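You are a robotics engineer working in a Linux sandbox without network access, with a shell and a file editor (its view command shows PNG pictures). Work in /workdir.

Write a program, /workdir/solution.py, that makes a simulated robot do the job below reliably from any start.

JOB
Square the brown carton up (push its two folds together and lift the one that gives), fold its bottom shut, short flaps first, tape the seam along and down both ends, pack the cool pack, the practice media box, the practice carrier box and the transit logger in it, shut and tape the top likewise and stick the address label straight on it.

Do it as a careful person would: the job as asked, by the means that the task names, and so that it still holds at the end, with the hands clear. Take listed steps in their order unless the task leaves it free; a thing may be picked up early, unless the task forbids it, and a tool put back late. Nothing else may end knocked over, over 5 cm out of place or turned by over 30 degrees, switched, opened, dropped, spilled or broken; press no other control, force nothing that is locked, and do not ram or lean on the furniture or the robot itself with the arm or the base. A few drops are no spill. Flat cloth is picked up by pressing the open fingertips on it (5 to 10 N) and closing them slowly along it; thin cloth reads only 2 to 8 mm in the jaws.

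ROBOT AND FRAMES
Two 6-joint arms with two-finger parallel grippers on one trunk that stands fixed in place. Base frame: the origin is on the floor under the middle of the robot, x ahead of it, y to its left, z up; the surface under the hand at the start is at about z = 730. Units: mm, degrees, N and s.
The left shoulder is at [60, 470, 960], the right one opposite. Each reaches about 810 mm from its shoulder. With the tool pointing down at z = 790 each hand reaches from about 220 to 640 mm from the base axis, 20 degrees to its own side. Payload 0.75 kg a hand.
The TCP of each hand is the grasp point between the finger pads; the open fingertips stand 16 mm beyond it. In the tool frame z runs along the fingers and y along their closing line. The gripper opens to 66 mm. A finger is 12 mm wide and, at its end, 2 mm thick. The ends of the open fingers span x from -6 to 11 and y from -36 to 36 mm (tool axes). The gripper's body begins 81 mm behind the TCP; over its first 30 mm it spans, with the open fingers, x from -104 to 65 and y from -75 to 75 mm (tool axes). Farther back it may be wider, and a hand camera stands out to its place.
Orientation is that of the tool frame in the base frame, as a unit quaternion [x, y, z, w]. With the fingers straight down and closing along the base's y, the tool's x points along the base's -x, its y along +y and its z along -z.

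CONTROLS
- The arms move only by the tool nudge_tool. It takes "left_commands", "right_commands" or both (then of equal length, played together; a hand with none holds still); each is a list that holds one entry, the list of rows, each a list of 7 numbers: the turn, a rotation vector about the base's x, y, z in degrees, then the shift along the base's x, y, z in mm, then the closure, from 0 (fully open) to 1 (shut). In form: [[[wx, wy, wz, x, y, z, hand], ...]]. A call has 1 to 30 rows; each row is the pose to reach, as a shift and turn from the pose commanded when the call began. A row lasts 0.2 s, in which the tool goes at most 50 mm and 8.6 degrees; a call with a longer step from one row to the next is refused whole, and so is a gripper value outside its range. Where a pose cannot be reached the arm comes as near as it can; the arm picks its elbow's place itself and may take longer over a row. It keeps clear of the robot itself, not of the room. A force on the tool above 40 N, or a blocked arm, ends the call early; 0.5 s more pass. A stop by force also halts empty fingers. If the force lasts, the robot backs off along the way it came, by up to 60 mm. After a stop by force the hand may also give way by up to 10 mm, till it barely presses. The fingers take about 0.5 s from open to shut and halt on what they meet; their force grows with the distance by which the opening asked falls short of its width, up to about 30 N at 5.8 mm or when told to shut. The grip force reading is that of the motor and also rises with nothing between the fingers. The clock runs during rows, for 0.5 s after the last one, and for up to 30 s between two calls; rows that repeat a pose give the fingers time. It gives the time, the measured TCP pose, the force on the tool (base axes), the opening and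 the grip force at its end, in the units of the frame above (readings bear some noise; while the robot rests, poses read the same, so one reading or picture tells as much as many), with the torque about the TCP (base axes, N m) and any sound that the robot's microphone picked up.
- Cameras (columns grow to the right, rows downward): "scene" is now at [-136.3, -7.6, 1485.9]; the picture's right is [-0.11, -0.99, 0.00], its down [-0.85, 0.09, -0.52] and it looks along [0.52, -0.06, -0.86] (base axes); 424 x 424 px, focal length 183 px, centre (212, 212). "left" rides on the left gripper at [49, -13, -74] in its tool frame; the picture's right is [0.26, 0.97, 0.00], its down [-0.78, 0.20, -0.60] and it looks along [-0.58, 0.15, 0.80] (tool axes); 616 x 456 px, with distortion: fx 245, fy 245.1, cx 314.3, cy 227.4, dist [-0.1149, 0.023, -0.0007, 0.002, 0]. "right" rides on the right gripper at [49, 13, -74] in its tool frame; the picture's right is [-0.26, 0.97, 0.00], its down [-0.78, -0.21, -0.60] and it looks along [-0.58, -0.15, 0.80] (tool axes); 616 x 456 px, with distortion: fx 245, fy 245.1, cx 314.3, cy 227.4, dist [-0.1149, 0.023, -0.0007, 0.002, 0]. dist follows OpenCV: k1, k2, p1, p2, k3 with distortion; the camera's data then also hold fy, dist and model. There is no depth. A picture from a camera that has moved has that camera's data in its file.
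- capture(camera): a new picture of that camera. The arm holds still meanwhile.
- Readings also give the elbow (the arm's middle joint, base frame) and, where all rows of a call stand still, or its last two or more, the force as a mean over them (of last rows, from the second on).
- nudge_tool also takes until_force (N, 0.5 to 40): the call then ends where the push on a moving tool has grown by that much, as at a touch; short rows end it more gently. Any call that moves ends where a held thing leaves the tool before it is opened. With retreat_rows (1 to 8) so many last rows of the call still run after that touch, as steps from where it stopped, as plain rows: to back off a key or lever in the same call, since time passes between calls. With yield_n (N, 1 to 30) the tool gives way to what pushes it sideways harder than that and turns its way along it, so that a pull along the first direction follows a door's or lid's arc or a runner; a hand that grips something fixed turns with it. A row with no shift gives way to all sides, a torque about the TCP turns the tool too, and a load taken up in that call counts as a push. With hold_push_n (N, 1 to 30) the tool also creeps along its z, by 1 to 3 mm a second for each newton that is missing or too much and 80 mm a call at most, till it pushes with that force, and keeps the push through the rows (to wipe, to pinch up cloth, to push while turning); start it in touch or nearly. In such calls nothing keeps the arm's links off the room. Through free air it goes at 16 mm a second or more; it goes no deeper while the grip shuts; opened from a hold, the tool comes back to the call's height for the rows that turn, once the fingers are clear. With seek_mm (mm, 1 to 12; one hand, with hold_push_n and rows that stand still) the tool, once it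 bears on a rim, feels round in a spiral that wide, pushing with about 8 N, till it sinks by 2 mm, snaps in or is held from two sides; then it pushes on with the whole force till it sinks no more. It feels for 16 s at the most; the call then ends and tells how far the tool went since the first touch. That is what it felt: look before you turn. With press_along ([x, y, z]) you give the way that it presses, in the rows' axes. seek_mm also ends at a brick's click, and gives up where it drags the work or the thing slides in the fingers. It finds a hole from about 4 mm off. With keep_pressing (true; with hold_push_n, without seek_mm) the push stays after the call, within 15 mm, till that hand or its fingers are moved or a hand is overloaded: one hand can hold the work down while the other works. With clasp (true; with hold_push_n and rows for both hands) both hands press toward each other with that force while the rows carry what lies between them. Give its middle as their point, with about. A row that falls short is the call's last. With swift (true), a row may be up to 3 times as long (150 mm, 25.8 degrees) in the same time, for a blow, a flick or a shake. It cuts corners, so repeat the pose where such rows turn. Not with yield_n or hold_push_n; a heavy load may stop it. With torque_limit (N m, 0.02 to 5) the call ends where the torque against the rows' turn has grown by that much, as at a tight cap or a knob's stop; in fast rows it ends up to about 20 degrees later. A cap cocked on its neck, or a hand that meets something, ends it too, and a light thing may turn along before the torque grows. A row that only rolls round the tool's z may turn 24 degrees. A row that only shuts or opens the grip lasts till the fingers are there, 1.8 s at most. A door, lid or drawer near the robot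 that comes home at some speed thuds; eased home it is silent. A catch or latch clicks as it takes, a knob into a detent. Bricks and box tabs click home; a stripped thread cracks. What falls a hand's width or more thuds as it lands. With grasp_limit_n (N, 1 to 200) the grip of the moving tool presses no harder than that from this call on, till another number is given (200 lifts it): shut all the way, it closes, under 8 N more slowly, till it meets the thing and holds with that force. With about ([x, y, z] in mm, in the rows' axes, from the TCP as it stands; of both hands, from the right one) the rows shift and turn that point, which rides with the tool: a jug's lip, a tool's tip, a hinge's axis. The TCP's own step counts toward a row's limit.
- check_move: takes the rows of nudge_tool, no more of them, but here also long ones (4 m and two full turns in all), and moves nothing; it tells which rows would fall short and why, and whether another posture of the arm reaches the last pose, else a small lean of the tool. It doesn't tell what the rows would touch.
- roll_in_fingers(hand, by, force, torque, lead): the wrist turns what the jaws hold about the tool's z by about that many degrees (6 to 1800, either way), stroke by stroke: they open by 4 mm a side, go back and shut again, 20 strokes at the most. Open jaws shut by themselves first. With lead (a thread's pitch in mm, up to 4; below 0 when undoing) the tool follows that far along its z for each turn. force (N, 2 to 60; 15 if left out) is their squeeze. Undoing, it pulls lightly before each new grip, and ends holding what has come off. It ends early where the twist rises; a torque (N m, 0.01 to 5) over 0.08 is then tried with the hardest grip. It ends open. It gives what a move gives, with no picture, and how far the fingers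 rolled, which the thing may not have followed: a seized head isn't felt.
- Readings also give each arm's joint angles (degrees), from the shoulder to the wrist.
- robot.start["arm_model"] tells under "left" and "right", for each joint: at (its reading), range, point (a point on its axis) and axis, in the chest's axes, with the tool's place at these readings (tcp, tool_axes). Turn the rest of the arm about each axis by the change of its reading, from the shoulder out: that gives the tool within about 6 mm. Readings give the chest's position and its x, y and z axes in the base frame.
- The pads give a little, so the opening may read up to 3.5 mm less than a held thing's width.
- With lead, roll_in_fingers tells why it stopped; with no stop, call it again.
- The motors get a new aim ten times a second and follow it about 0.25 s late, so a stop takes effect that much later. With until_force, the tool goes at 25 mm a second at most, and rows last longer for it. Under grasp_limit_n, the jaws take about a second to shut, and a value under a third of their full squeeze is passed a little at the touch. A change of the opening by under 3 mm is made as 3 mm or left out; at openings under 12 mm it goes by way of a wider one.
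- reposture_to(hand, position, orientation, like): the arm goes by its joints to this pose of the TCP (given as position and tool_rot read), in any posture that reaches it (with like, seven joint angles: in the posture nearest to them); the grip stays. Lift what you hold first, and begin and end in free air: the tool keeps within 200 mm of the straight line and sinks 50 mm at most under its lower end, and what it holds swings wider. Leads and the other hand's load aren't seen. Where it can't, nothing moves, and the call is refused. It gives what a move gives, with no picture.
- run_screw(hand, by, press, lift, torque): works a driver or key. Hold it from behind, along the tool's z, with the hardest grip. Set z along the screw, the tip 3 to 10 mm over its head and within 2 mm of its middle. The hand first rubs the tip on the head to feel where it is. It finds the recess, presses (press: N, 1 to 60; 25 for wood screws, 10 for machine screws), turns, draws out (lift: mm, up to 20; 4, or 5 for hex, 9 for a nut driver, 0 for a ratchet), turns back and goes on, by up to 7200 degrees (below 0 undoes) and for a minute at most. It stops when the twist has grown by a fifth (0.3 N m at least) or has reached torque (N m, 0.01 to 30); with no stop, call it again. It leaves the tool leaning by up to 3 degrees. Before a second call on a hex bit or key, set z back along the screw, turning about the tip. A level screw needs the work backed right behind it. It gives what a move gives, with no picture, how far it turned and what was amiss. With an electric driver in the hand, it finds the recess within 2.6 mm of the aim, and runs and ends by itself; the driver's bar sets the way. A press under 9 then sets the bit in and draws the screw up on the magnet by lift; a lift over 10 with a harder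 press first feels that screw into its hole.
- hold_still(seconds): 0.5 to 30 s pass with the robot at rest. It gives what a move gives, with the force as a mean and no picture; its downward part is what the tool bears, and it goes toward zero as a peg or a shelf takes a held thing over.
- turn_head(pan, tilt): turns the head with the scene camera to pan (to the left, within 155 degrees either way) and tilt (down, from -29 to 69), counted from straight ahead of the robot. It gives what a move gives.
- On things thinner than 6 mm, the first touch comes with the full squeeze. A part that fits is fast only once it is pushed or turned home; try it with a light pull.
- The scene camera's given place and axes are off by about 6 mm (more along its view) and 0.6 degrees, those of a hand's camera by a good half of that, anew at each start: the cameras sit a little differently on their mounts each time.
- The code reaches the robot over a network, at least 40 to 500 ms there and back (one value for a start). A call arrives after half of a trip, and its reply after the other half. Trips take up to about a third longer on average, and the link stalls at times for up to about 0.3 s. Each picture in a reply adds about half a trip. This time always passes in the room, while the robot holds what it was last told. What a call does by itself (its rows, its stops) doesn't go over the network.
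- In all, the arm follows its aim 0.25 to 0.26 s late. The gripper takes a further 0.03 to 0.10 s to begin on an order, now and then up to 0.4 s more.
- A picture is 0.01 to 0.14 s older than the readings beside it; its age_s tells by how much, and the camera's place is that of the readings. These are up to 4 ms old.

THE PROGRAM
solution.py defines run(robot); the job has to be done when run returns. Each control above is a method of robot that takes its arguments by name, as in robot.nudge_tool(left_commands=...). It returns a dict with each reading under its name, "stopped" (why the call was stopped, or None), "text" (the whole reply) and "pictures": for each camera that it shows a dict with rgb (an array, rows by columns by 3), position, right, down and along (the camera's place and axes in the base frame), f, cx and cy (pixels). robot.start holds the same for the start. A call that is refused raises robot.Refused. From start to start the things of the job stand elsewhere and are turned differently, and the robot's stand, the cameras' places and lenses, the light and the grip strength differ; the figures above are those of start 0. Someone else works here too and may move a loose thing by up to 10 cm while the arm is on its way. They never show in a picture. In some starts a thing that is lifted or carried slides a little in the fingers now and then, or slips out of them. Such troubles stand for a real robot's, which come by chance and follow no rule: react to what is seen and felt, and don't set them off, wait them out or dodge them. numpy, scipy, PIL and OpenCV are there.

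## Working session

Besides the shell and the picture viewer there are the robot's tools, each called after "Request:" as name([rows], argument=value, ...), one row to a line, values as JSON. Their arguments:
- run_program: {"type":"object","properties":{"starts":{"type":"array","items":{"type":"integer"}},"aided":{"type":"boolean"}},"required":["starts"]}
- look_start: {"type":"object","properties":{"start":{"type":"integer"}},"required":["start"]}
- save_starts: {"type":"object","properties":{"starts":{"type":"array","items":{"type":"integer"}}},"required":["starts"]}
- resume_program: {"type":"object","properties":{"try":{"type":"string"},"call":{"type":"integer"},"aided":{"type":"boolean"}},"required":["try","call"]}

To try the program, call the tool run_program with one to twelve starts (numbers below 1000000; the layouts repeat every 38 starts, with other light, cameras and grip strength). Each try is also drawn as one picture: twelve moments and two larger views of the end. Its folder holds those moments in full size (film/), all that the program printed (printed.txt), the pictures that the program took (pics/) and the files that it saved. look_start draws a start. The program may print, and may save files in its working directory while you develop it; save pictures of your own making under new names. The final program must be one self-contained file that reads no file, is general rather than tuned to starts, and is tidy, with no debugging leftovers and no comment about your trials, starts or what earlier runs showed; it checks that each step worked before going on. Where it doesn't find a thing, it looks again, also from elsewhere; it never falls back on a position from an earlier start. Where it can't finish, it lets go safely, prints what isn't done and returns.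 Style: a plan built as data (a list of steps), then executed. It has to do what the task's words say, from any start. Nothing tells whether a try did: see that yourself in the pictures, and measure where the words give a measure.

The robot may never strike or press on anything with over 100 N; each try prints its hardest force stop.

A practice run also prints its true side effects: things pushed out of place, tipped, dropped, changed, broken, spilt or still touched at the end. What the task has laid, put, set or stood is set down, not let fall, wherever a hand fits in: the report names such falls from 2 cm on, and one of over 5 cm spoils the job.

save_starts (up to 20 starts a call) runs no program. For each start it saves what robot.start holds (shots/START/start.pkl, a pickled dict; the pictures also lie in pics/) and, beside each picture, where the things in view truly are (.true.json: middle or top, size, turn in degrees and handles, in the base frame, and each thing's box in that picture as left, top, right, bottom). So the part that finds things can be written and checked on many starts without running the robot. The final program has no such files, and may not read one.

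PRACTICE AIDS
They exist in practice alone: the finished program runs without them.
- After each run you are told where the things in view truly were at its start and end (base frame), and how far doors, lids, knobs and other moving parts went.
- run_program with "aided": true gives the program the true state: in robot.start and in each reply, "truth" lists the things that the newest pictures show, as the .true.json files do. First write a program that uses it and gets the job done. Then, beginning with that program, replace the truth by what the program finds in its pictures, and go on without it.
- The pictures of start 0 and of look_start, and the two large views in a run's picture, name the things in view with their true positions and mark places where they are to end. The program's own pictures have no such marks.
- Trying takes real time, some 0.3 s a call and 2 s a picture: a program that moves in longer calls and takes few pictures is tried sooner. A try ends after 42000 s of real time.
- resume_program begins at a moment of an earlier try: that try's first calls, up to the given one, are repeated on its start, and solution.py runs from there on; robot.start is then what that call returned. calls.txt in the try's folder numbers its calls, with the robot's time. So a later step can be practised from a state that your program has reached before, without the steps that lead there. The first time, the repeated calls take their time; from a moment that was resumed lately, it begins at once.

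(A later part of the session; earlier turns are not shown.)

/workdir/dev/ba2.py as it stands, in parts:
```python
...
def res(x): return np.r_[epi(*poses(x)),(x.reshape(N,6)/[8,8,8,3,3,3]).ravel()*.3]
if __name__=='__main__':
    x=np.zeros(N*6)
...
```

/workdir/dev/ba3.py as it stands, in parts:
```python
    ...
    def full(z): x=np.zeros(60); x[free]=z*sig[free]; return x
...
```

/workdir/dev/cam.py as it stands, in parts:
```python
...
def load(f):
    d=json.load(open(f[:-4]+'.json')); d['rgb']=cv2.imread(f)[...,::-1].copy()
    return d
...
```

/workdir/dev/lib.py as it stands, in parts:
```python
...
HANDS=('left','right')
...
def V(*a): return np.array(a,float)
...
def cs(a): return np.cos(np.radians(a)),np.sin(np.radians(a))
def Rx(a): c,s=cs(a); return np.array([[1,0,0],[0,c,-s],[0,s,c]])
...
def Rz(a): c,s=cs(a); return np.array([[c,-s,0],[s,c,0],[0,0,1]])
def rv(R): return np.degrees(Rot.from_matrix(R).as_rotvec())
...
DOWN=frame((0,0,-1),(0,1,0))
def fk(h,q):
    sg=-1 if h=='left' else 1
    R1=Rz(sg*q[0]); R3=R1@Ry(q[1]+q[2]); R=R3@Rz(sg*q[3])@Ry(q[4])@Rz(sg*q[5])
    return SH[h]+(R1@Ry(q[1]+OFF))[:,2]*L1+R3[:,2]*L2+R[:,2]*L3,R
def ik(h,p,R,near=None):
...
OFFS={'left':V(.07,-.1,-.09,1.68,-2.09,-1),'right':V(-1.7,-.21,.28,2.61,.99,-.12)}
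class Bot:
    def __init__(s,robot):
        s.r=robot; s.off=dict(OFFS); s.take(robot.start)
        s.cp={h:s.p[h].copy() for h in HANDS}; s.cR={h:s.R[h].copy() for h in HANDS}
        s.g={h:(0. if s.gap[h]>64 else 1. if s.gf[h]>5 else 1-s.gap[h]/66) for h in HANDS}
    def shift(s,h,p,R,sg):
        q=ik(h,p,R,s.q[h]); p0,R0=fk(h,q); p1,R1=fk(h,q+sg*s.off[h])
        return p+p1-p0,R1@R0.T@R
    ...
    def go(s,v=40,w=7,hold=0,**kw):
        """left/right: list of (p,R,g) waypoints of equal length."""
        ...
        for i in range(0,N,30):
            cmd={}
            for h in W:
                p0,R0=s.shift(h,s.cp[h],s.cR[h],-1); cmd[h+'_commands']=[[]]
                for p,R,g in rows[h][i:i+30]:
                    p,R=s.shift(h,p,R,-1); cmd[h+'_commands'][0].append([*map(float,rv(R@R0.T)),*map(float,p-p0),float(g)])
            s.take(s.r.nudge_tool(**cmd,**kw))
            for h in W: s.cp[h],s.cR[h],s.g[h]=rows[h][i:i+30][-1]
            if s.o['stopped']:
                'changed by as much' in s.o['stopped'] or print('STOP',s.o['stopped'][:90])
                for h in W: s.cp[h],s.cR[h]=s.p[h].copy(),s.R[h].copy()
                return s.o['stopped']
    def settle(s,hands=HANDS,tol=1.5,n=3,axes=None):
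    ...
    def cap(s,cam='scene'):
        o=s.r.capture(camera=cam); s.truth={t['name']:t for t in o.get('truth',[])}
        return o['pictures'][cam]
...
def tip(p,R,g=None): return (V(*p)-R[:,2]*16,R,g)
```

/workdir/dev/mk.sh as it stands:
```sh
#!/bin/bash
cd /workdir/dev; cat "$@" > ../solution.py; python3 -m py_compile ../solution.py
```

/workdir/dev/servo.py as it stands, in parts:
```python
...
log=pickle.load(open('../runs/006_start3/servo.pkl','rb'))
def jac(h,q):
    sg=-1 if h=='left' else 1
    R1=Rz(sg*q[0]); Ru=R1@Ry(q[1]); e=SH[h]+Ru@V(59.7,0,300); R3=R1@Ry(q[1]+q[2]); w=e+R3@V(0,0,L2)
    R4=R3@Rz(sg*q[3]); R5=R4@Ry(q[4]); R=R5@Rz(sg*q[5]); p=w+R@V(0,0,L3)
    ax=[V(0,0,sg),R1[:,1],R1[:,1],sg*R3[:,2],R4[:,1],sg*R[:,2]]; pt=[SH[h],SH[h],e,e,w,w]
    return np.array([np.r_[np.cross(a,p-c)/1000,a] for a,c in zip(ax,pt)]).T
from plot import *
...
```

```bash
cd /workdir; head -c 2000 runs/014_start3/printed.txt
```

```text
(22, 0, 'right') [178.0, 2.0] 0 [419.2 153.2 730.4] [ 423.  -234.6  729.7] [-6.3  8.2  6. ] [-8.8 -9.4  8.7] 
clock: 39.0
left_position: [423.7, 164.1, 742.6]
left_tool_rot: [-0.697, 0.698, -0.108, -0.128]
left_ft_force: [2.5, 0.1, 4.5]
left_mean force: [-12.09, 19.15, 14.07]
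left_moment: [0.08, -0.13, -0.09]
left_finger_gap: 65.3
left_grip_force: 0.0
left_joint angles: [33.0, 39.8, 0.0, 97.7, 29.2, 36.8, 100.1]
left_elbow: [258.9, 340.0, 1152.1]
right_position: [430.7, -226.5, 746.1]
right_tool_rot: [0.687, 0.726, -0.013, 0.021]
right_ft_force: [-0.7, -0.4, 7.0]
right_mean force: [-12.96, -17.01, 13.5]
0 [178.0, 2.0] 0 [430.9 153.1 730.3] [ 429.8 -235.3  730.6] [2.5 0.1 4.5] [-0.7 -0.4  7. ] stopped in row 6 (left hand): the force 
20 [178.0, 2.0] 0 [448.5 149.8 730.3] [ 446.1 -239.1  733.5] [2.3 0.1 2.8] [ 3.9  2.3 -1. ] stopped in row 9 (left hand): the force 
30 [175.0, 5.0] 1 [474.3 143.6 730.4] [ 471.9 -244.6  751. ] [0.7 0.1 2. ] [ 1.7  0.6 -0.1] stopped in row 14 (left hand): the force
(22, 5, 'left') [178.0, 2.0] 0 [468.6 149.3 731. ] [ 477.  -238.3  730.1] [-12.3  11.8   9.5] [-8.3 -8.   4.6] 
0 [178.0, 2.0] 0 [493.8 145.4 730.6] [ 498.  -242.3  729.9] [ 2.4 -0.1  1.9] [3.9 1.2 4.2] stopped in row 10 (left hand): the force
20 [177.5, 2.5] 1 [536.1 146.3 736.4] [ 529.6 -243.8  729.9] [ 4.9 -2.8 -0.3] [3.9 1.7 2.1] stopped in row 15 (right hand): the arm 
30 [178.0, 2.0] 1 [579.8 149.2 750.5] [ 560.2 -242.4  731. ] [ 9.2 -4.8 -0.2] [8.8 4.5 1.3] stopped in row 15 (left hand): the arm w
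(14, 10, 'right') [178.0, 2.0] 0 [573.9 143.9 741.8] [ 561.3 -227.8  731.6] [-13.3   6.2   2. ] [-9.1 -4.6  2.5] 
0 [178.0, 2.0] 0 [571.6 112.2 740.6] [ 563.  -191.7  731.4] [-13.8   7.5   2.5] [-9.3 -6.1  2.1] 
20 [178.0, 2.0] 0 [571.6 112.4 740.6] [ 563.9 -190.4  732. ] [-11.    6.4   2.7] [-9.6 -7.1  1.5] 
30 [178.0, 2.0] 0 [572.2 113.  740.7] [ 566.2 -189.7  732.7] [-10.    6.9   3.6] [-10.   -7.6   1.8] 
STOP stopped in row 1 (left hand): the force on the tool passed its 
```

```bash
cd /workdir; python - <<'E'
s=open('dev/lib.py').read()
s=s.replace("s.r=robot; s.off=dict(OFFS);","s.r=robot; s.log=[]; s.off=dict(OFFS);")
s=s.replace("            if s.o['stopped']:\n                'changed","            if not s.o['stopped']:\n                for h in W: s.log.append((h,ik(h,*s.shift(h,s.cp[h],s.cR[h],-1),s.q[h]),s.q[h],s.f[h],V(*s.o[h+'_moment']),ik(h,*s.raw[h],s.q[h])))\n            if s.o['stopped']:\n                'changed")
s+='''def jac(h,q):
    p,R=fk(h,q); J=[]
    for d in np.eye(6)*.01:
        a,B=fk(h,q+d); J.append(np.r_[(a-p)/1000,np.radians(rv(B@R.T))]/np.radians(.01))
    return np.array(J).T
'''
open('dev/lib.py','w').write(s)
E
cat > dev/e8.py <<'E'
def run(robot):
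    b=Bot(robot); tz=lambda h:b.p[h]+b.R[h][:,2]*16
    b.go(left=(V(350,250,950),DOWN),right=(V(350,-300,950),DOWN))
    b.go(left=[tip((367,118,850),DOWN,1),tip((367,118,742),DOWN),tip((367,250,742),DOWN),tip((367,240,900),DOWN,0)],v=15)
    R0=Rz(-90)@DOWN
    b.go(right=[tip((420,-298,850),R0),tip((420,-298,750),R0)]); b.settle('right'); b.go(right=[tip((420,-298,730),R0),tip((420,-235,730),R0),tip((420,-245,830),R0)],v=8)
    def ang(tag):
        b.cap(); T=b.truth
        print(tag,[T[k]['now'] for k in ('brown carton back wall','brown carton left wall') if k in T],T.get('brown carton',{}).get('tilt'),tz('left'),tz('right'),b.f['left'],b.f['right'],(b.o['stopped'] or '')[:40])
        return T.get('brown carton back wall',{}).get('now',178)<170
    tl,tr=22,0
    b.cap(); t=b.truth['brown carton inside']; Q=Rz(t['yaw']+90); c=V(*t['top'][:2],0)+Q@V(45,0,0)
    W=lambda y,z:c+Q@V(0,y,z)
    R={'left':Q@Rx(-tl)@Rz(90)@DOWN,'right':Q@Rx(tr)@Rz(-90)@DOWN}; Y0={'left':130,'right':-280}; sg={'left':-1,'right':1}
    b.go(**{h:[tip(W(Y0[h],800),R[h]),tip(W(Y0[h],745),R[h])] for h in HANDS}); b.settle()
    for h in HANDS: b.go(**{h:(b.cp[h]-Z*25,)},until_force=5,v=3)
    b.go(**{h:(b.cp[h]+sg[h]*Q@Y*20-Z*3,) for h in HANDS},v=4); ang('in')
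    for k in range(4):
        b.go(**{h:(b.cp[h]+sg[h]*Q@Y*6-X*5,) for h in HANDS},v=4); ang(k)
    for k in range(7):
        b.go(right=(b.cp['right']+Z*10+Y*k*1.5,),v=2); ang(('up',k))
    pickle.dump(b.log,open('log.pkl','wb'))
E
dev/mk.sh lib.py e8.py
```

```text
(no output)
```

Request:
run_program(starts=[3], aided=true)

```text
start 3: the program ran to its end; ended at 58 s after 38 calls; force stops 0; side effects: course carton is still touched; course carton back is still touched; course carton left is still touched; picture: runs/015_start3/film.png
truly, at the start (base frame, mm): brown carton middle [420.0, -15.0, 732.0], turned -90.0 degrees; cool pack middle [367.0, 174.0, 742.0], turned 162.0 degrees; brown carton inside top [375.0, -15.0, 808.0], turned -90.0 degrees; practice media box middle [363.0, 392.0, 749.0], turned -106.0 degrees; practice carrier box middle [549.0, 256.0, 743.0], turned -108.0 degrees; transit logger middle [432.0, 276.0, 739.0], turned 107.0 degrees; address label middle [375.0, -535.0, 806.0], turned -90.0 degrees; brown carton back bottom flap middle [331.0, -165.0, 741.0], turned to 0.0 degrees (shut 90.0, open 0.0); brown carton back wall middle [420.0, -165.0, 741.0], turned to 178.0 degrees (shut 90.0, open 0.0); brown carton front bottom flap middle [331.0, -15.0, 732.0], turned to 0.0 degrees (shut 90.0, open 0.0); brown carton left bottom flap middle [335.0, 20.0, 738.0], turned to 0.0 degrees (shut 90.0, open 0.0); brown carton left wall middle [420.0, 20.0, 738.0], turned to 2.0 degrees (shut 90.0, open 0.0); brown carton back top flap middle [509.0, -165.0, 741.0], turned to 0.0 degrees (shut 90.0, open 0.0); brown carton front top flap middle [509.0, -15.0, 732.0], turned to 0.0 degrees (shut 90.0,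 open 0.0); brown carton left top flap middle [505.0, 20.0, 738.0], turned to 0.0 degrees (shut 90.0, open 0.0); blue tape gun middle [444.0, -391.0, 759.0], turned 10.0 degrees
truly, at the end (base frame, mm): brown carton middle [419.0, 43.0, 732.0], turned -91.0 degrees; cool pack middle [395.0, 285.0, 742.0], turned 121.0 degrees; brown carton inside top [374.0, 43.0, 809.0], turned -91.0 degrees; practice media box middle [363.0, 392.0, 749.0], turned -106.0 degrees; practice carrier box middle [549.0, 256.0, 743.0], turned -108.0 degrees; transit logger middle [443.0, 298.0, 739.0], turned 120.0 degrees; address label middle [375.0, -535.0, 806.0], turned -90.0 degrees; brown carton left wall middle [419.0, 84.0, 765.0], turned to 23.0 degrees (shut 90.0, open 0.0); brown carton left top flap middle [504.0, 83.0, 765.0], turned to -0.1 degrees (shut 90.0, open 0.0); brown carton left bottom flap middle [334.0, 85.0, 765.0], turned to 0.0 degrees (shut 90.0, open 0.0); brown carton back wall middle [418.0, -96.0, 794.0], turned to 157.0 degrees (shut 90.0, open 0.0); brown carton right bottom flap middle [332.0, -136.0, 761.0], turned to 0.1 degrees (shut 90.0, open 0.0); brown carton back top flap middle [506.0, -96.0, 794.0], turned to -0.0 degrees (shut 90.0, open 0.0); brown carton back bottom flap middle [329.0, -95.0, 794.0], turned to 0.0 degrees (shut 90.0, open 0.0); brown carton front bottom flap middle [330.0, 43.0, 732.0], turned to 0.2 degrees (shut 90.0, open 0.0); blue tape gun middle [444.0, -391.0, 759.0], turned 10.0 degrees
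truly, parts that move: brown carton back bottom flap turns from 90 (shut) to 0 (open) degrees: 0 at the start, 0 to 0 on the way, 0 at the end; brown carton back wall turns from 90 (shut) to 0 (open) degrees: 178 at the start, 157 to 178 on the way, 157 at the end; brown carton front bottom flap turns from 90 (shut) to 0 (open) degrees: 0 at the start, 0 to 0.2 on the way, 0.2 at the end; brown carton left bottom flap turns from 90 (shut) to 0 (open) degrees: 0 at the start, 0 to 0 on the way, 0 at the end; brown carton left wall turns from 90 (shut) to 0 (open) degrees: 2 at the start, 2 to 23 on the way, 23 at the end; brown carton back top flap turns from 90 (shut) to 0 (open) degrees: 0 at the start, 0 to 0 on the way, -0 at the end; brown carton front top flap turns from 90 (shut) to 0 (open) degrees: 0 at the start, 0 to 0.5 on the way, 0.4 at the end; brown carton left top flap turns from 90 (shut) to 0 (open) degrees: 0 at the start, -0.1 to 0 on the way, -0.1 at the end
in [178.0, 2.0] 0 [425.6 156.7 730.5] [ 417.1 -230.9  729.6] [-8.7  8.8  7.6] [-8.5 -8.   6.3] 
0 [178.0, 2.0] 0 [425.6 157.  730.4] [ 417.  -230.8  729.6] [-3.  10.1  9.5] [-4.9 -9.3  7.4] 
1 [178.0, 2.0] 0 [425.4 157.3 730.4] [ 417.2 -230.7  729.6] [-2.7 13.6 14.8] [ -0.6 -10.9   7. ] 
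2 [177.9, 2.1] 0 [425.5 157.4 730.4] [ 417.3 -230.7  729.6] [-0.7 18.  17.1] [  1.6 -11.8  11. ] 
3 [177.9, 2.1] 0 [425.6 157.7 730.5] [ 417.3 -230.7  729.9] [-1.6 20.5 18.5] [  2.3 -14.6  12.2] 
('up', 0) [178.0, 2.0] 0 [425.5 157.7 730.6] [ 413.7 -231.   730. ] [-1.6 20.2 18.9] [  6.5 -10.8  -0.5] 
('up', 1) [178.0, 2.0] 1 [425.5 157.7 730.6] [ 408.4 -231.5  733.9] [-1.1 20.4 18.4] [  5.4 -10.1  -5.3] 
('up', 2) [178.0, 2.0] 2 [425.5 157.7 730.6] [ 406.8 -231.1  742.2] [-1.3 20.4 19. ] [  1.7 -12.7  -4.9] 
('up', 3) [178.0, 2.0] 3 [425.5 157.7 730.6] [ 408.6 -230.7  750.4] [-1.5 20.7 19.1] [  0.2 -16.4  -5.6] 
('up', 4) [178.0, 2.0] 5 [425.5 157.7 730.6] [ 410.8 -229.7  759.5] [-1.9 21.  19.5] [  0.3 -18.5  -4.6] 
('up', 5) [161.7, 18.3] 0 [425.5 157.8 730.6] [ 414.6 -224.2  771.8] [-1.6 20.8 18.4] [  0.1 -20.4  -0.9] 
('up', 6) [157.0, 23.0] 0 [425.6 157.8 730.6] [ 417.9 -220.   782.6] [-1.  21.5 19.1] [ -2.2 -22.    3.2]
```

```bash
cd /workdir
cd dev; python - <<'E'
from lib import *
np.set_printoptions(precision=2,suppress=True,linewidth=200)
L=pickle.load(open('../runs/015_start3/log.pkl','rb'))
D=[];T=[]
for h,qc,q,f,m,qr in L:
    tau=jac(h,qr).T@np.r_[f,m]; d=qc-qr
    D.append(d);T.append(tau); print(h[0],d,tau,qr-q)
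D=np.array(D);T=np.array(T)
for j in range(6):
    k=np.polyfit(D[:,j],T[:,j],1); print(j,k,k[0]*57.3,np.std(T[:,j]-np.polyval(k,D[:,j])))
E
```

```text
l [-0.11 -0.26 -0.03 -0.45 -0.06  0.21] [-0.23 -0.01 -2.15 -0.04 -1.31  0.05] [ 0.02 -0.07  0.08 -0.03 -0.09  0.08]
r [ 0.04 -0.21  0.44 -0.79 -0.7   0.31] [-0.02  0.16 -1.93  0.04 -1.26  0.03] [-0.06 -0.02 -0.    0.08 -0.06 -0.11]
l [ 0.2  -0.09 -1.2  -0.39  0.67  0.31] [ 0.18  0.78 -1.04  0.09 -1.06  0.02] [-0.02 -0.06  0.04  0.01  0.02  0.04]
l [ 0.48 -0.26 -1.41 -0.45  0.83  0.56] [ 0.18  1.55  0.36  0.13 -0.71  0.03] [-0.01  0.01  0.06 -0.13 -0.05  0.18]
r [-0.57  1.33 -0.7   1.53 -0.48 -1.93] [ 0.02 -1.27 -0.92  0.09 -0.08  0.08] [ 0.    0.04  0.09 -0.14 -0.04  0.08]
r [-0.85  1.24 -1.41  1.86 -0.19 -2.29] [-0.3   0.44  2.16 -0.11  1.29 -0.01] [-0.02 -0.06  0.14  0.03 -0.1  -0.  ]
r [-0.4   0.01 -0.54  0.52  0.2  -0.55] [-0.02  0.17  2.   -0.03  1.05 -0.02] [ 0.03 -0.    0.06 -0.11 -0.06  0.13]
r [ 0.13 -1.91  0.33 -0.11  0.26  0.28] [ 0.11  2.1   1.06  0.12 -0.24  0.01] [-0.02 -0.08 -0.01 -0.1  -0.06  0.15]
l [-0.52  1.09 -0.26  2.56 -0.21 -2.79] [ 0.02 -0.91 -0.63  0.02  0.02 -0.07] [-0.01 -0.03  0.04  0.03 -0.03 -0.  ]
r [ 0.36 -0.16  0.83 -0.01 -0.2   0.49] [ 0.06 -1.14 -1.05 -0.07 -0.24 -0.03] [-0.01 -0.    0.04  0.    0.03 -0.03]
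l [-0.43  0.98 -0.61  1.71  0.22 -1.7 ] [-0.24 -0.76 -1.01  0.05 -0.26 -0.05] [ 0.03 -0.02  0.01 -0.11 -0.07  0.1 ]
r [ 0.46 -0.35  0.72  0.05 -0.17  0.65] [-0.19 -1.12 -1.14 -0.08 -0.27  0.  ] [ 0.01 -0.04 -0.01 -0.06  0.13  0.06]
r [ 0.17 -0.41 -0.05  0.1   0.02  0.31] [ 0.06 -0.03  0.72  0.03  0.39 -0.03] [-0.01 -0.05  0.   -0.07  0.12  0.05]
r [-0.01 -0.44 -0.02  0.11 -0.   -0.37] [ 0.05  0.01 -0.25 -0.06 -0.03 -0.06] [-0.   -0.01 -0.05 -0.07  0.04  0.14]
l [ 1.1   0.67 -0.61  0.28 -0.24  0.58] [-0.45 -0.89  3.25 -0.58  1.96 -0.06] [-0.02 -0.03 -0.02 -0.25  0.    0.33]
r [ 0.93  0.78 -0.83  0.2  -0.2   0.51] [-0.69 -0.53  3.27 -0.24  2.02 -0.05] [-0.01 -0.05  0.1  -0.08 -0.05  0.08]
l [ 2.16  0.57 -0.42  0.3  -0.72  1.53] [-2.39 -2.22  1.56 -0.76  1.41 -0.12] [ 0.04 -0.03  0.02 -0.12 -0.02  0.16]
r [ 1.8   0.6  -0.47  0.58 -0.59  1.1 ] [-2.   -1.28  2.32 -0.73  1.81 -0.11] [ 0.05  0.05 -0.02 -0.06  0.06  0.11]
l [ 3.09  0.53 -0.22  0.89 -1.17  1.53] [-3.53 -4.    1.35 -0.97  1.84 -0.18] [ 0.05  0.02  0.02 -0.2   0.07  0.17]
r [ 2.73  0.6  -0.47  0.89 -0.44  1.79] [-3.52 -1.35  1.65 -1.15  1.63 -0.24] [ 0.05  0.01  0.09 -0.18 -0.14  0.15]
l [ 4.    0.53 -0.12  1.36 -1.4   2.08] [-5.62 -4.85  1.18 -1.41  1.68 -0.24] [-0.02 -0.06 -0.02 -0.08  0.03  0.07]
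r [ 3.69  0.51 -0.28  1.08 -0.64  2.62] [-4.26 -3.41  0.25 -1.35  1.33 -0.36] [ 0.01  0.07 -0.04 -0.07  0.03  0.05]
l [ 4.93  0.66 -0.34  1.43 -1.26  2.82] [-6.18 -4.96  1.82 -1.64  1.98 -0.28] [-0.01 -0.04  0.01  0.   -0.05  0.01]
r [ 4.6   0.54 -0.27  1.42 -0.65  3.28] [-5.34 -3.74  0.41 -1.71  1.52 -0.45] [ 0.03 -0.08  0.09 -0.11  0.03  0.01]
r [ 4.3  -0.86 -0.1   1.57 -0.37  2.25] [-5.12 -0.01  0.11 -2.06 -0.12 -0.29] [ 0.03  0.06 -0.11  0.04  0.13  0.04]
r [ 4.04 -1.53 -0.42  1.69 -0.56  1.06] [-4.58  2.09  1.25 -1.97 -0.09 -0.24] [ 0.04  0.02 -0.02 -0.08  0.06  0.17]
r [ 4.18 -1.49 -0.97  1.64 -0.42  0.98] [-4.66  2.83  3.07 -1.89  0.82 -0.14] [ 0.01 -0.06  0.06 -0.03 -0.08  0.17]
r [ 4.67 -1.79 -0.81  1.76 -0.81  1.65] [-5.55  3.83  4.66 -2.15  1.57 -0.21] [-0.02 -0.02  0.02 -0.05 -0.13  0.05]
r [ 5.27 -1.79 -1.02  1.84 -0.93  2.46] [-6.18  3.73  5.07 -2.48  1.99 -0.39] [-0.02  0.02 -0.01 -0.03  0.08  0.03]
r [ 5.58 -1.39 -1.12  2.08 -0.85  3.24] [-6.8   2.25  4.74 -2.78  2.31 -0.47] [-0.01 -0.02  0.09 -0.17 -0.05  0.18]
r [ 6.15 -1.18 -1.26  2.24 -1.13  4.19] [-6.66  1.11  5.12 -2.71  3.22 -0.68] [-0.02 -0.04  0.04 -0.13  0.02  0.18]
0 [-1.15 -0.08] -65.64443156481835 0.472938941781224
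1 [-1.75 -0.56] -100.09311439893199 1.5020041047558617
2 [-2.08  0.29] -119.1581769838865 1.636636237102146
3 [-0.68 -0.24] -39.21090521949913 0.7271618781724899
4 [-1.46  0.2 ] -83.7019130087722 0.8812495325205486
5 [-0.09 -0.07] -5.177904496824308 0.10362844970347536
```

```bash
cd /workdir; grep -n "" runs/015_start3/calls.txt | tail -8; cat >> dev/lib.py <<'E'
KP=V(70,170,190,65,90,30)
def give(h,p,R,F,near=None):
    q=ik(h,p,R,near); return fk(h,q+np.degrees(jac(h,q)[:3].T@F/KP))
E
cat > dev/e9.py <<'E'
def run(robot):
    b=Bot(robot); tz=lambda h:b.p[h]+b.R[h][:,2]*16
    def ang(tag):
        b.cap(); T=b.truth
        print(tag,[T[k]['now'] for k in ('brown carton back wall','brown carton left wall') if k in T],[T.get('brown carton',{}).get(k) for k in ('centre','yaw','tilt')],tz('left'),tz('right'),b.f['left'],b.f['right'],(b.o['stopped'] or '')[:40])
    c=V(419,43,0); RR=Rz(-90)@DOWN; RL=Rx(-22)@Rz(90)@DOWN
    def C(th,dy=0): c_,s=cs(th); return c+V(0,-110-150*c_-14+dy,733+150*s-10-th*.1)
    b.cp['right']=b.p['right']+V(-5,35,8); b.cp['left']=b.p['left']+V(-15,-35,-3)
    b.go(right=tip(C(30,12),RR),v=4); ang(30)
    b.go(right=tip(C(40,5),RR),v=4); ang(40)
    b.go(right=tip(C(40,-40),RR),v=4); ang('rel')
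    b.go(right=tip(C(15,-25),RR),v=8); ang('rel')
    b.go(right=[tip(C(a,5),RR) for a in (20,30,40,50,60,70,80)],v=6); ang(80)
    b.go(right=[tip(C(a,-10),RR) for a in (70,60,50)],v=6); ang('rel50')
    b.go(right=[tip(C(a,-20),RR) for a in (40,30)],v=6); ang('rel30')
    robot.hold_still(seconds=20); ang('wait')
    b.go(left=tip(c+V(0,122,765),Rx(-42)@Rz(90)@DOWN),v=6); b.settle('left'); ang('l')
    for top in (95,110):
        b.go(right=[tip(C(a,5),RR) for a in range(50,top+1,5)],v=6); ang(top)
        b.go(right=[tip(C(a,-20),RR) for a in range(top,45,-10)],v=6); ang('rel')
E
dev/mk.sh lib.py e9.py
```

```text
31:31 50.4 s nudge_tool
32:32 50.7 s capture
33:33 52.7 s nudge_tool
34:34 52.9 s capture
35:35 55.1 s nudge_tool
36:36 55.3 s capture
37:37 57.5 s nudge_tool
38:38 57.7 s capture
```

Request:
resume_program(try="015_start3", call=37, aided=true)

```text
start 3: the program ran to its end; ended at 145 s after 32 calls; force stops 0; side effects: none; picture: runs/016_start3/film.png
truly, at the start (base frame, mm): brown carton middle [420.0, -15.0, 732.0], turned -90.0 degrees; cool pack middle [367.0, 174.0, 742.0], turned 162.0 degrees; brown carton inside top [375.0, -15.0, 808.0], turned -90.0 degrees; practice media box middle [363.0, 392.0, 749.0], turned -106.0 degrees; practice carrier box middle [549.0, 256.0, 743.0], turned -108.0 degrees; transit logger middle [432.0, 276.0, 739.0], turned 107.0 degrees; address label middle [375.0, -535.0, 806.0], turned -90.0 degrees; brown carton back bottom flap middle [331.0, -165.0, 741.0], turned to 0.0 degrees (shut 90.0, open 0.0); brown carton back wall middle [420.0, -165.0, 741.0], turned to 178.0 degrees (shut 90.0, open 0.0); brown carton front bottom flap middle [331.0, -15.0, 732.0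], turned to 0.0 degrees (shut 90.0, open 0.0); brown carton left bottom flap middle [335.0, 20.0, 738.0], turned to 0.0 degrees (shut 90.0, open 0.0); brown carton left wall middle [420.0, 20.0, 738.0], turned to 2.0 degrees (shut 90.0, open 0.0); brown carton back top flap middle [509.0, -165.0, 741.0], turned to 0.0 degrees (shut 90.0, open 0.0); brown carton front top flap middle [509.0, -15.0, 732.0], turned to 0.0 degrees (shut 90.0, open 0.0); brown carton left top flap middle [505.0, 20.0, 738.0], turned to 0.0 degrees (shut 90.0, open 0.0); blue tape gun middle [444.0, -391.0, 759.0], turned 10.0 degrees
truly, at the end (base frame, mm): brown carton middle [402.0, 63.0, 732.0], turned -89.0 degrees; cool pack middle [395.0, 285.0, 742.0], turned 121.0 degrees; brown carton inside top [357.0, 62.0, 808.0], turned -89.0 degrees; practice media box middle [363.0, 392.0, 749.0], turned -106.0 degrees; practice carrier box middle [549.0, 256.0, 743.0], turned -108.0 degrees; transit logger middle [443.0, 298.0, 739.0], turned 120.0 degrees; address label middle [375.0, -535.0, 806.0], turned -90.0 degrees; brown carton left wall middle [401.0, 111.0, 777.0], turned to 33.3 degrees (shut 90.0, open 0.0); brown carton left top flap middle [486.0, 112.0, 777.0], turned to -0.0 degrees (shut 90.0, open 0.0); brown carton back wall middle [403.0, -62.0, 818.0], turned to 146.7 degrees (shut 90.0, open 0.0); brown carton left bottom flap middle [316.0, 110.0, 777.0], turned to 0.0 degrees (shut 90.0, open 0.0); brown carton right bottom flap middle [319.0, -112.0, 773.0], turned to 0.1 degrees (shut 90.0, open 0.0); brown carton back bottom flap middle [314.0, -63.0, 818.0], turned to 0.0 degrees (shut 90.0, open 0.0); brown carton back top flap middle [492.0, -61.0, 818.0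], turned to 0.0 degrees (shut 90.0, open 0.0); brown carton front bottom flap middle [313.0, 62.0, 732.0], turned to 1.1 degrees (shut 90.0, open 0.0); blue tape gun middle [444.0, -391.0, 759.0], turned 10.0 degrees
truly, parts that move: brown carton back bottom flap turns from 90 (shut) to 0 (open) degrees: 0 at the start, 0 to 0 on the way, 0 at the end; brown carton back wall turns from 90 (shut) to 0 (open) degrees: 178 at the start, 93.8 to 178 on the way, 146.7 at the end; brown carton front bottom flap turns from 90 (shut) to 0 (open) degrees: 0 at the start, 0 to 1.5 on the way, 1.1 at the end; brown carton left bottom flap turns from 90 (shut) to 0 (open) degrees: 0 at the start, 0 to 0 on the way, 0 at the end; brown carton left wall turns from 90 (shut) to 0 (open) degrees: 2 at the start, 2 to 86.3 on the way, 33.3 at the end; brown carton back top flap turns from 90 (shut) to 0 (open) degrees: 0 at the start, 0 to 0 on the way, 0 at the end; brown carton front top flap turns from 90 (shut) to 0 (open) degrees: 0 at the start, 0 to 0.5 on the way, 0.4 at the end; brown carton left top flap turns from 90 (shut) to 0 (open) degrees: 0 at the start, -0.1 to 0 on the way, -0 at the end
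30 [153.4, 26.6] [[420.0, 43.0, 733.0], -90.0, 1] [425.5 158.  730.4] [ 420.  -215.2  792.6] [-1.8 21.1 20. ] [  7.5 -10.8   2.1] 
40 [144.8, 35.2] [[419.0, 42.0, 733.0], -90.0, 1] [425.6 157.9 730.5] [ 418.7 -204.6  811.8] [-0.8 18.8 18. ] [ -0.1 -12.5   0.6] 
rel [151.6, 28.4] [[412.0, 31.0, 738.0], -92.0, 3] [421.1 147.9 730.7] [ 404.1 -222.   814.9] [-0.1 11.9 10.6] [ 7.4  2.8 -1.7] 
rel [161.4, 18.6] [[412.0, 30.0, 732.0], -91.0, 0] [419.5 145.5 730.6] [ 407.8 -236.2  771.2] [-0.7 10.2  8.9] [ 0.9 -1.2  3.3] 
80 [93.8, 86.3] [[417.0, 28.0, 734.0], -89.0, 1] [420.9 146.7 730.3] [ 423.1 -110.9  872.6] [-2.2 13.4  5.6] [ -9.6 -21.9  11. ] 
rel50 [123.5, 56.6] [[416.0, 28.0, 732.0], -90.0, 0] [420.8 146.4 730.4] [ 415.6 -179.7  844.2] [-0.6 11.3 11.6] [ 3.3 -2.4  9.3] 
rel30 [144.7, 35.3] [[415.0, 29.0, 732.0], -91.0, 0] [420.8 146.3 730.4] [ 409.8 -218.3  805.6] [-0.6 11.2 12.6] [ 1.2 -1.2  4.5] 
wait [144.8, 35.2] [[415.0, 29.0, 732.0], -91.0, 0] [420.8 146.3 730.4] [ 409.8 -218.3  805.6] [-0.6 11.2 12.6] [ 1.2 -1.2  4.5] 
l [145.9, 34.1] [[404.0, 35.0, 732.0], -89.0, 0] [418.3 165.  765.3] [ 405.6 -213.7  804.6] [ 0.6  0.3 -5.2] [1.9 1.1 2.5] 
95 [146.7, 33.3] [[402.0, 63.0, 732.0], -89.0, 0] [419.6 165.5 765.9] [404.4 -45.5 867.7] [ 1.8 -0.3 -3.9] [-5.5 -7.4 -0.9] 
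rel [146.7, 33.3] [[402.0, 63.0, 732.0], -89.0, 0] [419.6 165.5 766. ] [ 402.5 -169.5  838. ] [ 1.3 -0.4 -4.2] [ 6.4  6.9 -2.7] 
110 [146.7, 33.3] [[402.0, 63.0, 732.0], -89.0, 0] [419.7 165.5 766.1] [404.3  -8.6 856.7] [ 0.7  0.1 -4.8] [-5.8 -8.9 -0.9] 
rel [146.7, 33.3] [[402.0, 63.0, 732.0], -89.0, 0] [419.7 165.5 766.1] [ 403.  -179.4  831.3] [ 1.7 -0.3 -3.3] [ 6.9  5.4 -1.9]
```

```bash
cd /workdir
cd dev; cat > lay.py <<'E'
from lib import *
import json,glob
def layout(s):
    T={}
    for f in sorted(glob.glob(f'/workdir/shots/{s}/pics/*.true.json')):
        for t in json.load(open(f))['things']: T.setdefault(t['name'],t)
    return T
def rect(c,sz,yaw): return np.array([V(*c[:2])+(Rz(yaw)@V(a*sz[0]/2,b*sz[1]/2,0))[:2] for a,b in((1,1),(1,-1),(-1,-1),(-1,1))])
ITEMS=['cool pack','practice media box','practice carrier box','transit logger']
def carton(T):
    t=T['brown carton inside']; Q=Rz(t['yaw']+90); return V(*t['top'][:2],0)+Q@V(45,0,0),Q,t['yaw']+90
if __name__=='__main__':
    ims=[]
    for s in range(20):
        T=layout(s); c,Q,yaw=carton(T); im=np.full((250,560,3),255,np.uint8)
        px=lambda P:np.int32(np.c_[(640-P[:,1])*.4,(750-P[:,0])*.4])
        cv2.polylines(im,[px(rect(c+Q@V(0,-75,0),(250,370),yaw))],True,(30,80,140),2)
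        d=[]
        for n in ITEMS:
            if n not in T: continue
            t=T[n]; P=rect(t['centre'],t['size'],t['yaw']); cv2.polylines(im,[px(P)],True,(200,0,0),1)
            P=np.vstack([np.linspace(P[i],P[i-1],30) for i in range(4)]); L=(P-c[:2])@Q[:2,:2]; m=abs(L[:,0])<50
            if m.any(): d.append((round(L[m,1].min()-110),n.split()[-2]))
        g=T.get('blue tape gun')
        if g: cv2.polylines(im,[px(rect(g['centre'],g['size'],g['yaw']))],True,(0,0,200),1)
        l=T.get('address label')
        if l: cv2.polylines(im,[px(rect(l['centre'],l['size'],l['yaw']))],True,(0,150,0),1)
        cv2.polylines(im,[px(rect((400,-40),(157,227),0))],True,(0,0,0),1)
        for y in (470,-470): cv2.circle(im,tuple(map(int,px(V(180,y)[None])[0])),3,(0,0,0),-1)
        cv2.putText(im,str(s),(3,15),0,.5,(0,0,0),1); ims.append(im)
        print(s,c[:2],yaw,sorted(d)[:2],g and (g['centre'][:2],g['yaw'],g['size']))
    cv2.imwrite('../tmp/m.png',np.vstack([np.hstack([i[20:,30:540] for i in ims[k:k+4]]) for k in range(0,20,4)]))
E
python lay.py
```

```text
0 [492.2  32.2] -32.0 [] None
1 [344.3   4.4] 16.0 [(81, 'cool')] ([426.0, -329.0], 20.0, [307.0, 125.0, 58.0])
2 [ 465.8 -103.9] 13.0 [(84, 'carrier'), (198, 'cool')] ([446.0, -441.0], -7.0, [307.0, 125.0, 58.0])
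3 [420. -15.] 0.0 [(38, 'cool'), (143, 'transit')] ([444.0, -391.0], 10.0, [307.0, 125.0, 58.0])
4 [360.8 -66. ] 25.0 [(48, 'carrier'), (154, 'media')] ([455.0, -434.0], 0.0, [307.0, 125.0, 58.0])
5 [395.5  19.3] -38.0 [(93, 'transit')] ([441.0, -334.0], 3.0, [307.0, 125.0, 58.0])
6 [354.3 -44.6] 20.0 [(66, 'cool')] ([440.0, -366.0], 8.0, [307.0, 125.0, 58.0])
7 [372.5 -42.3] 19.0 [(101, 'cool')] ([460.0, -375.0], 2.0, [307.0, 125.0, 58.0])
8 [291.4  33. ] 9.0 [(48, 'carrier'), (238, 'media')] ([436.0, -337.0], 1.0, [307.0, 125.0, 58.0])
9 [435.  -30.5] -30.0 [(218, 'transit')] ([473.0, -366.0], 24.0, [307.0, 125.0, 58.0])
10 [414.7 -31.9] -22.0 [(57, 'carrier'), (199, 'transit')] ([450.0, -370.0], 2.0, [307.0, 125.0, 58.0])
11 [478.3  42.2] -10.0 [(52, 'cool')] ([444.0, -341.0], 10.0, [307.0, 125.0, 58.0])
12 [451.2  -0.4] 11.0 [(40, 'cool'), (138, 'carrier')] None
13 [370.  35.] 0.0 [(61, 'cool'), (259, 'transit')] ([394.0, -341.0], 10.0, [307.0, 125.0, 58.0])
14 [462.9 -81.9] 4.0 [(41, 'carrier'), (256, 'media')] ([437.0, -417.0], 10.0, [307.0, 125.0, 58.0])
15 [470.5 -10.6] -15.0 [(106, 'cool')] ([444.0, -391.0], 10.0, [307.0, 125.0, 58.0])
16 [370. -65.] 0.0 [(254, 'cool'), (263, 'media')] ([394.0, -441.0], 10.0, [307.0, 125.0, 58.0])
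17 [389.4 -73. ] 9.0 [(78, 'cool'), (132, 'transit')] ([491.0, -424.0], 5.0, [307.0, 125.0, 58.0])
18 [442.4  77. ] -9.0 [(81, 'carrier'), (159, 'cool')] ([453.0, -319.0], -6.0, [307.0, 125.0, 58.0])
19 [410.  -28.6] -2.0 [(107, 'carrier'), (135, 'cool')] ([424.0, -371.0], 14.0, [307.0, 125.0, 58.0])
```

View /workdir/tmp/m.png

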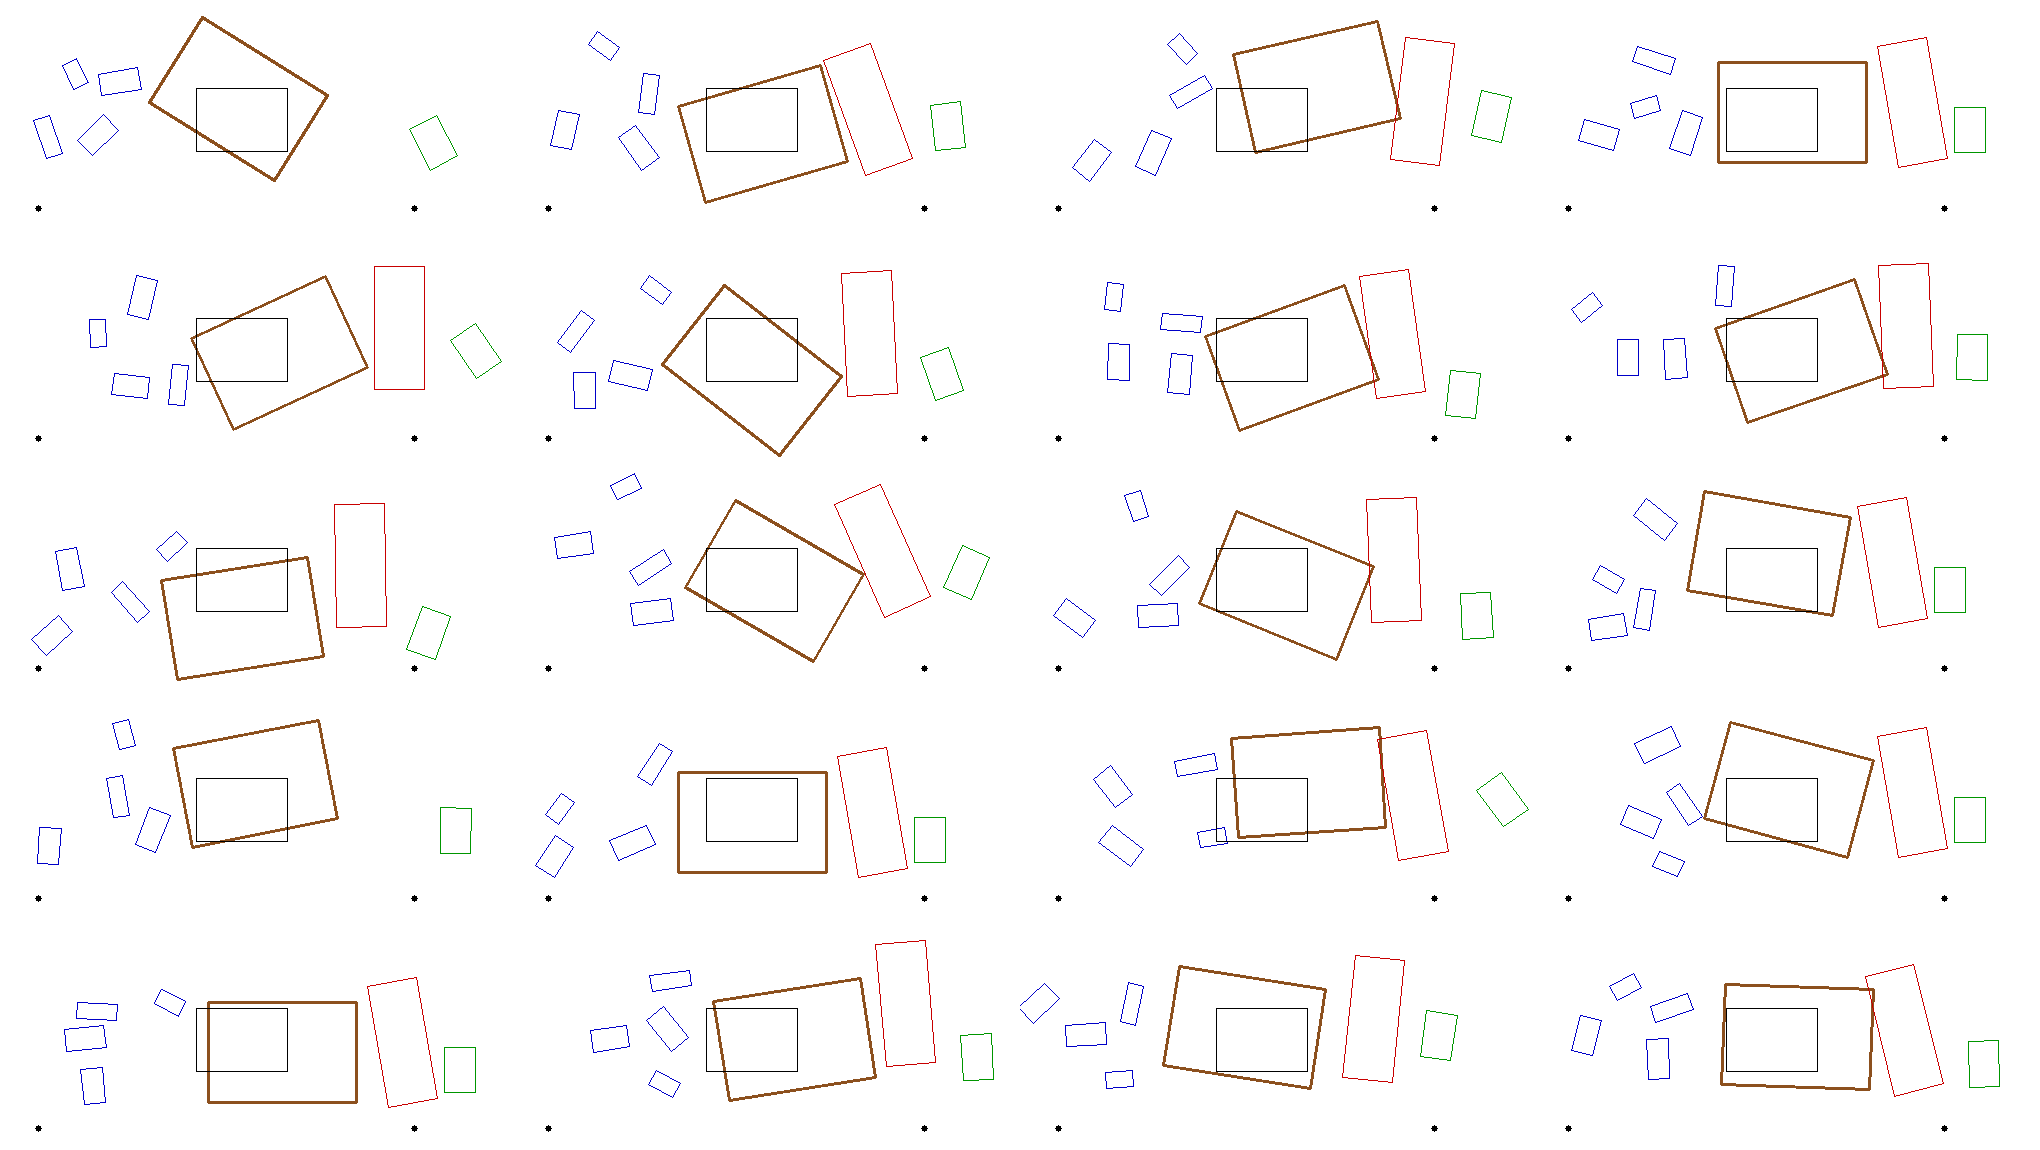

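```bash
cd /workdir; cat >> dev/lib.py <<'E'
def push(h,p,R,F=(0,0,0),g=None): return (*give(h,V(*p)-R[:,2]*16,R,V(*F)),g)
def tz(b,h): return b.p[h]+b.R[h][:,2]*16
def ang(b,tag='',full=False):
    b.cap(); T=b.truth; c=T.get('brown carton',{})
    a=[180-T[k]['now'] if 'back' in k else T[k]['now'] for k in ('brown carton back wall','brown carton left wall','brown carton right wall') if k in T]
    fl=' '.join(''.join(w[0] for w in n.split()[2:4])+'=%d'%t['now'] for n,t in sorted(T.items(),key=lambda a:a[0].split()[::-1]) if 'flap' in n and abs(t['now'])>1.5)
    print(tag,a and round(a[0],1),fl,*[c.get(k,'') for k in ('centre','yaw','tilt')],*([tz(b,'left'),tz(b,'right'),b.f['left'].round(),b.f['right'].round()] if full else []),(b.o['stopped'] or '')[:40])
    return a[0] if a else None
def where(b):
    b.cap(); t=b.truth['brown carton inside']; Q=Rz(t['yaw']+90); return V(*t['top'][:2],0)+Q@V(45,0,0),Q
def touch(b,h,d=25): b.go(**{h:(b.cp[h]-Z*d,)},until_force=5,v=3); return tz(b,h)[2]
E
cat > dev/e9.py <<'E'
def square1(b):
    c,Q=where(b); W=lambda y,z,x=0:c+Q@V(x,y,z)
    RL0=Q@Rx(-5)@Rz(90)@DOWN; RL=Q@Rx(-22)@Rz(90)@DOWN; RR=Q@Rx(3)@Rz(-90)@DOWN
    b.go(left=[(V(350,250,950),DOWN),tip(W(128,850),RL0),tip(W(128,750),RL0)],right=[(V(350,-300,950),DOWN),tip(W(-277,850),RR),tip(W(-277,760),RR)]); b.settle()
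    b.go(left=tip(W(128,742),RL),right=tip(W(-277,742),RR)); b.settle()
    z={h:touch(b,h) for h in HANDS}; print(z)
    yl,yr=121,-271
    b.go(left=push('left',W(yl,730),RL,Q@V(0,-10,-5)),right=push('right',W(yr,730),RR,Q@V(0,10,-3)),v=5); ang(b,'in',1)
    L=lambda h:Q.T@(tz(b,h)-c); yl,yr=L('left')[1],L('right')[1]
    b.go(left=push('left',W(yl,730),RL,Q@V(0,-22,-14)),right=push('right',W(yr,730),RR,Q@V(0,22,0)),v=5); ang(b,'push',1)
    for k in range(1,5):
        b.go(right=push('right',W(yr+(k*18)**2/740,730+k*18),RR,Q@V(0,22,2)),v=2); ang(b,k,1)
    def C(th): c_,s=cs(th); return W(yr+150*(1-c_),730+150*s-th*.15)
    b.go(left=push('left',W(yl,730),RL,Q@V(0,-6,-12)),right=push('right',C(35),RR,Q@V(0,6,0)),v=6); ang(b,35,1)
    b.go(right=[push('right',C(a),RR,Q@V(0,3,0)) for a in (45,55,65,75)],v=10); ang(b,75,1)
    b.go(right=[tip(C(a)-Q@Y*10,RR) for a in (65,55,45,35)]+[tip(C(25)-Q@Y*35,RR),tip(C(25)+Q@V(0,-40,80),RR)],v=15); th=ang(b,'rel',1)
    c,Q=where(b)
    def Vc(th,F=(0,0,0),dz=0,dy=0,w=40):
        t=np.interp(th,[30,80,90,150],[33,45,45,20]); c_,s=cs(th); ct,st=cs(t)
        low=w*st; up=V(0,w*ct,0)
        p=V(0,-110-150*c_-3.5/max(s,.7),733.5+150*s+3.5+dz)+V(0,min((low-dz)*c_/s,(low-dz)*st/ct)+dy,-low)
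        return push('right',c+Q@(p+V(0,w*ct/2,low/2)),Q@Rx(t)@DOWN,Q@V(*F),1-w/66)
    a=Vc(th,dz=8,dy=-45); b.go(right=[(a[0]+Z*60,a[1],a[2]),a]); b.settle('right'); ang(b,'pre',1)
    b.go(right=[Vc(a,dz=8) for a in np.linspace(th,78,6)],v=8); ang(b,78,1)
    b.go(right=Vc(80,(0,1,-8)),v=4); ang(b,'hold',1); b.cap('right')
    b.go(left=[tip(tz(b,'left')+Q@V(0,10,10),RL),tip(tz(b,'left')+Q@V(0,90,90),RL),tip(tz(b,'left')+Q@V(0,180,200),RL)],v=20); ang(b,'free',1)
    for top in (120,135,150):
        b.go(right=[Vc(a,(0,2,-6*np.clip((120-a)/30,0,1))) for a in range(90,top+1,5)],v=8); ang(b,top,1)
        b.go(right=[Vc(a,dz=4) for a in range(top,79,-10)]+[Vc(80,dz=20)],v=8); ang(b,'rel',1)
def run(robot):
    b=Bot(robot); square1(b)
E
dev/mk.sh lib.py e9.py
```

```text
(no output)
```

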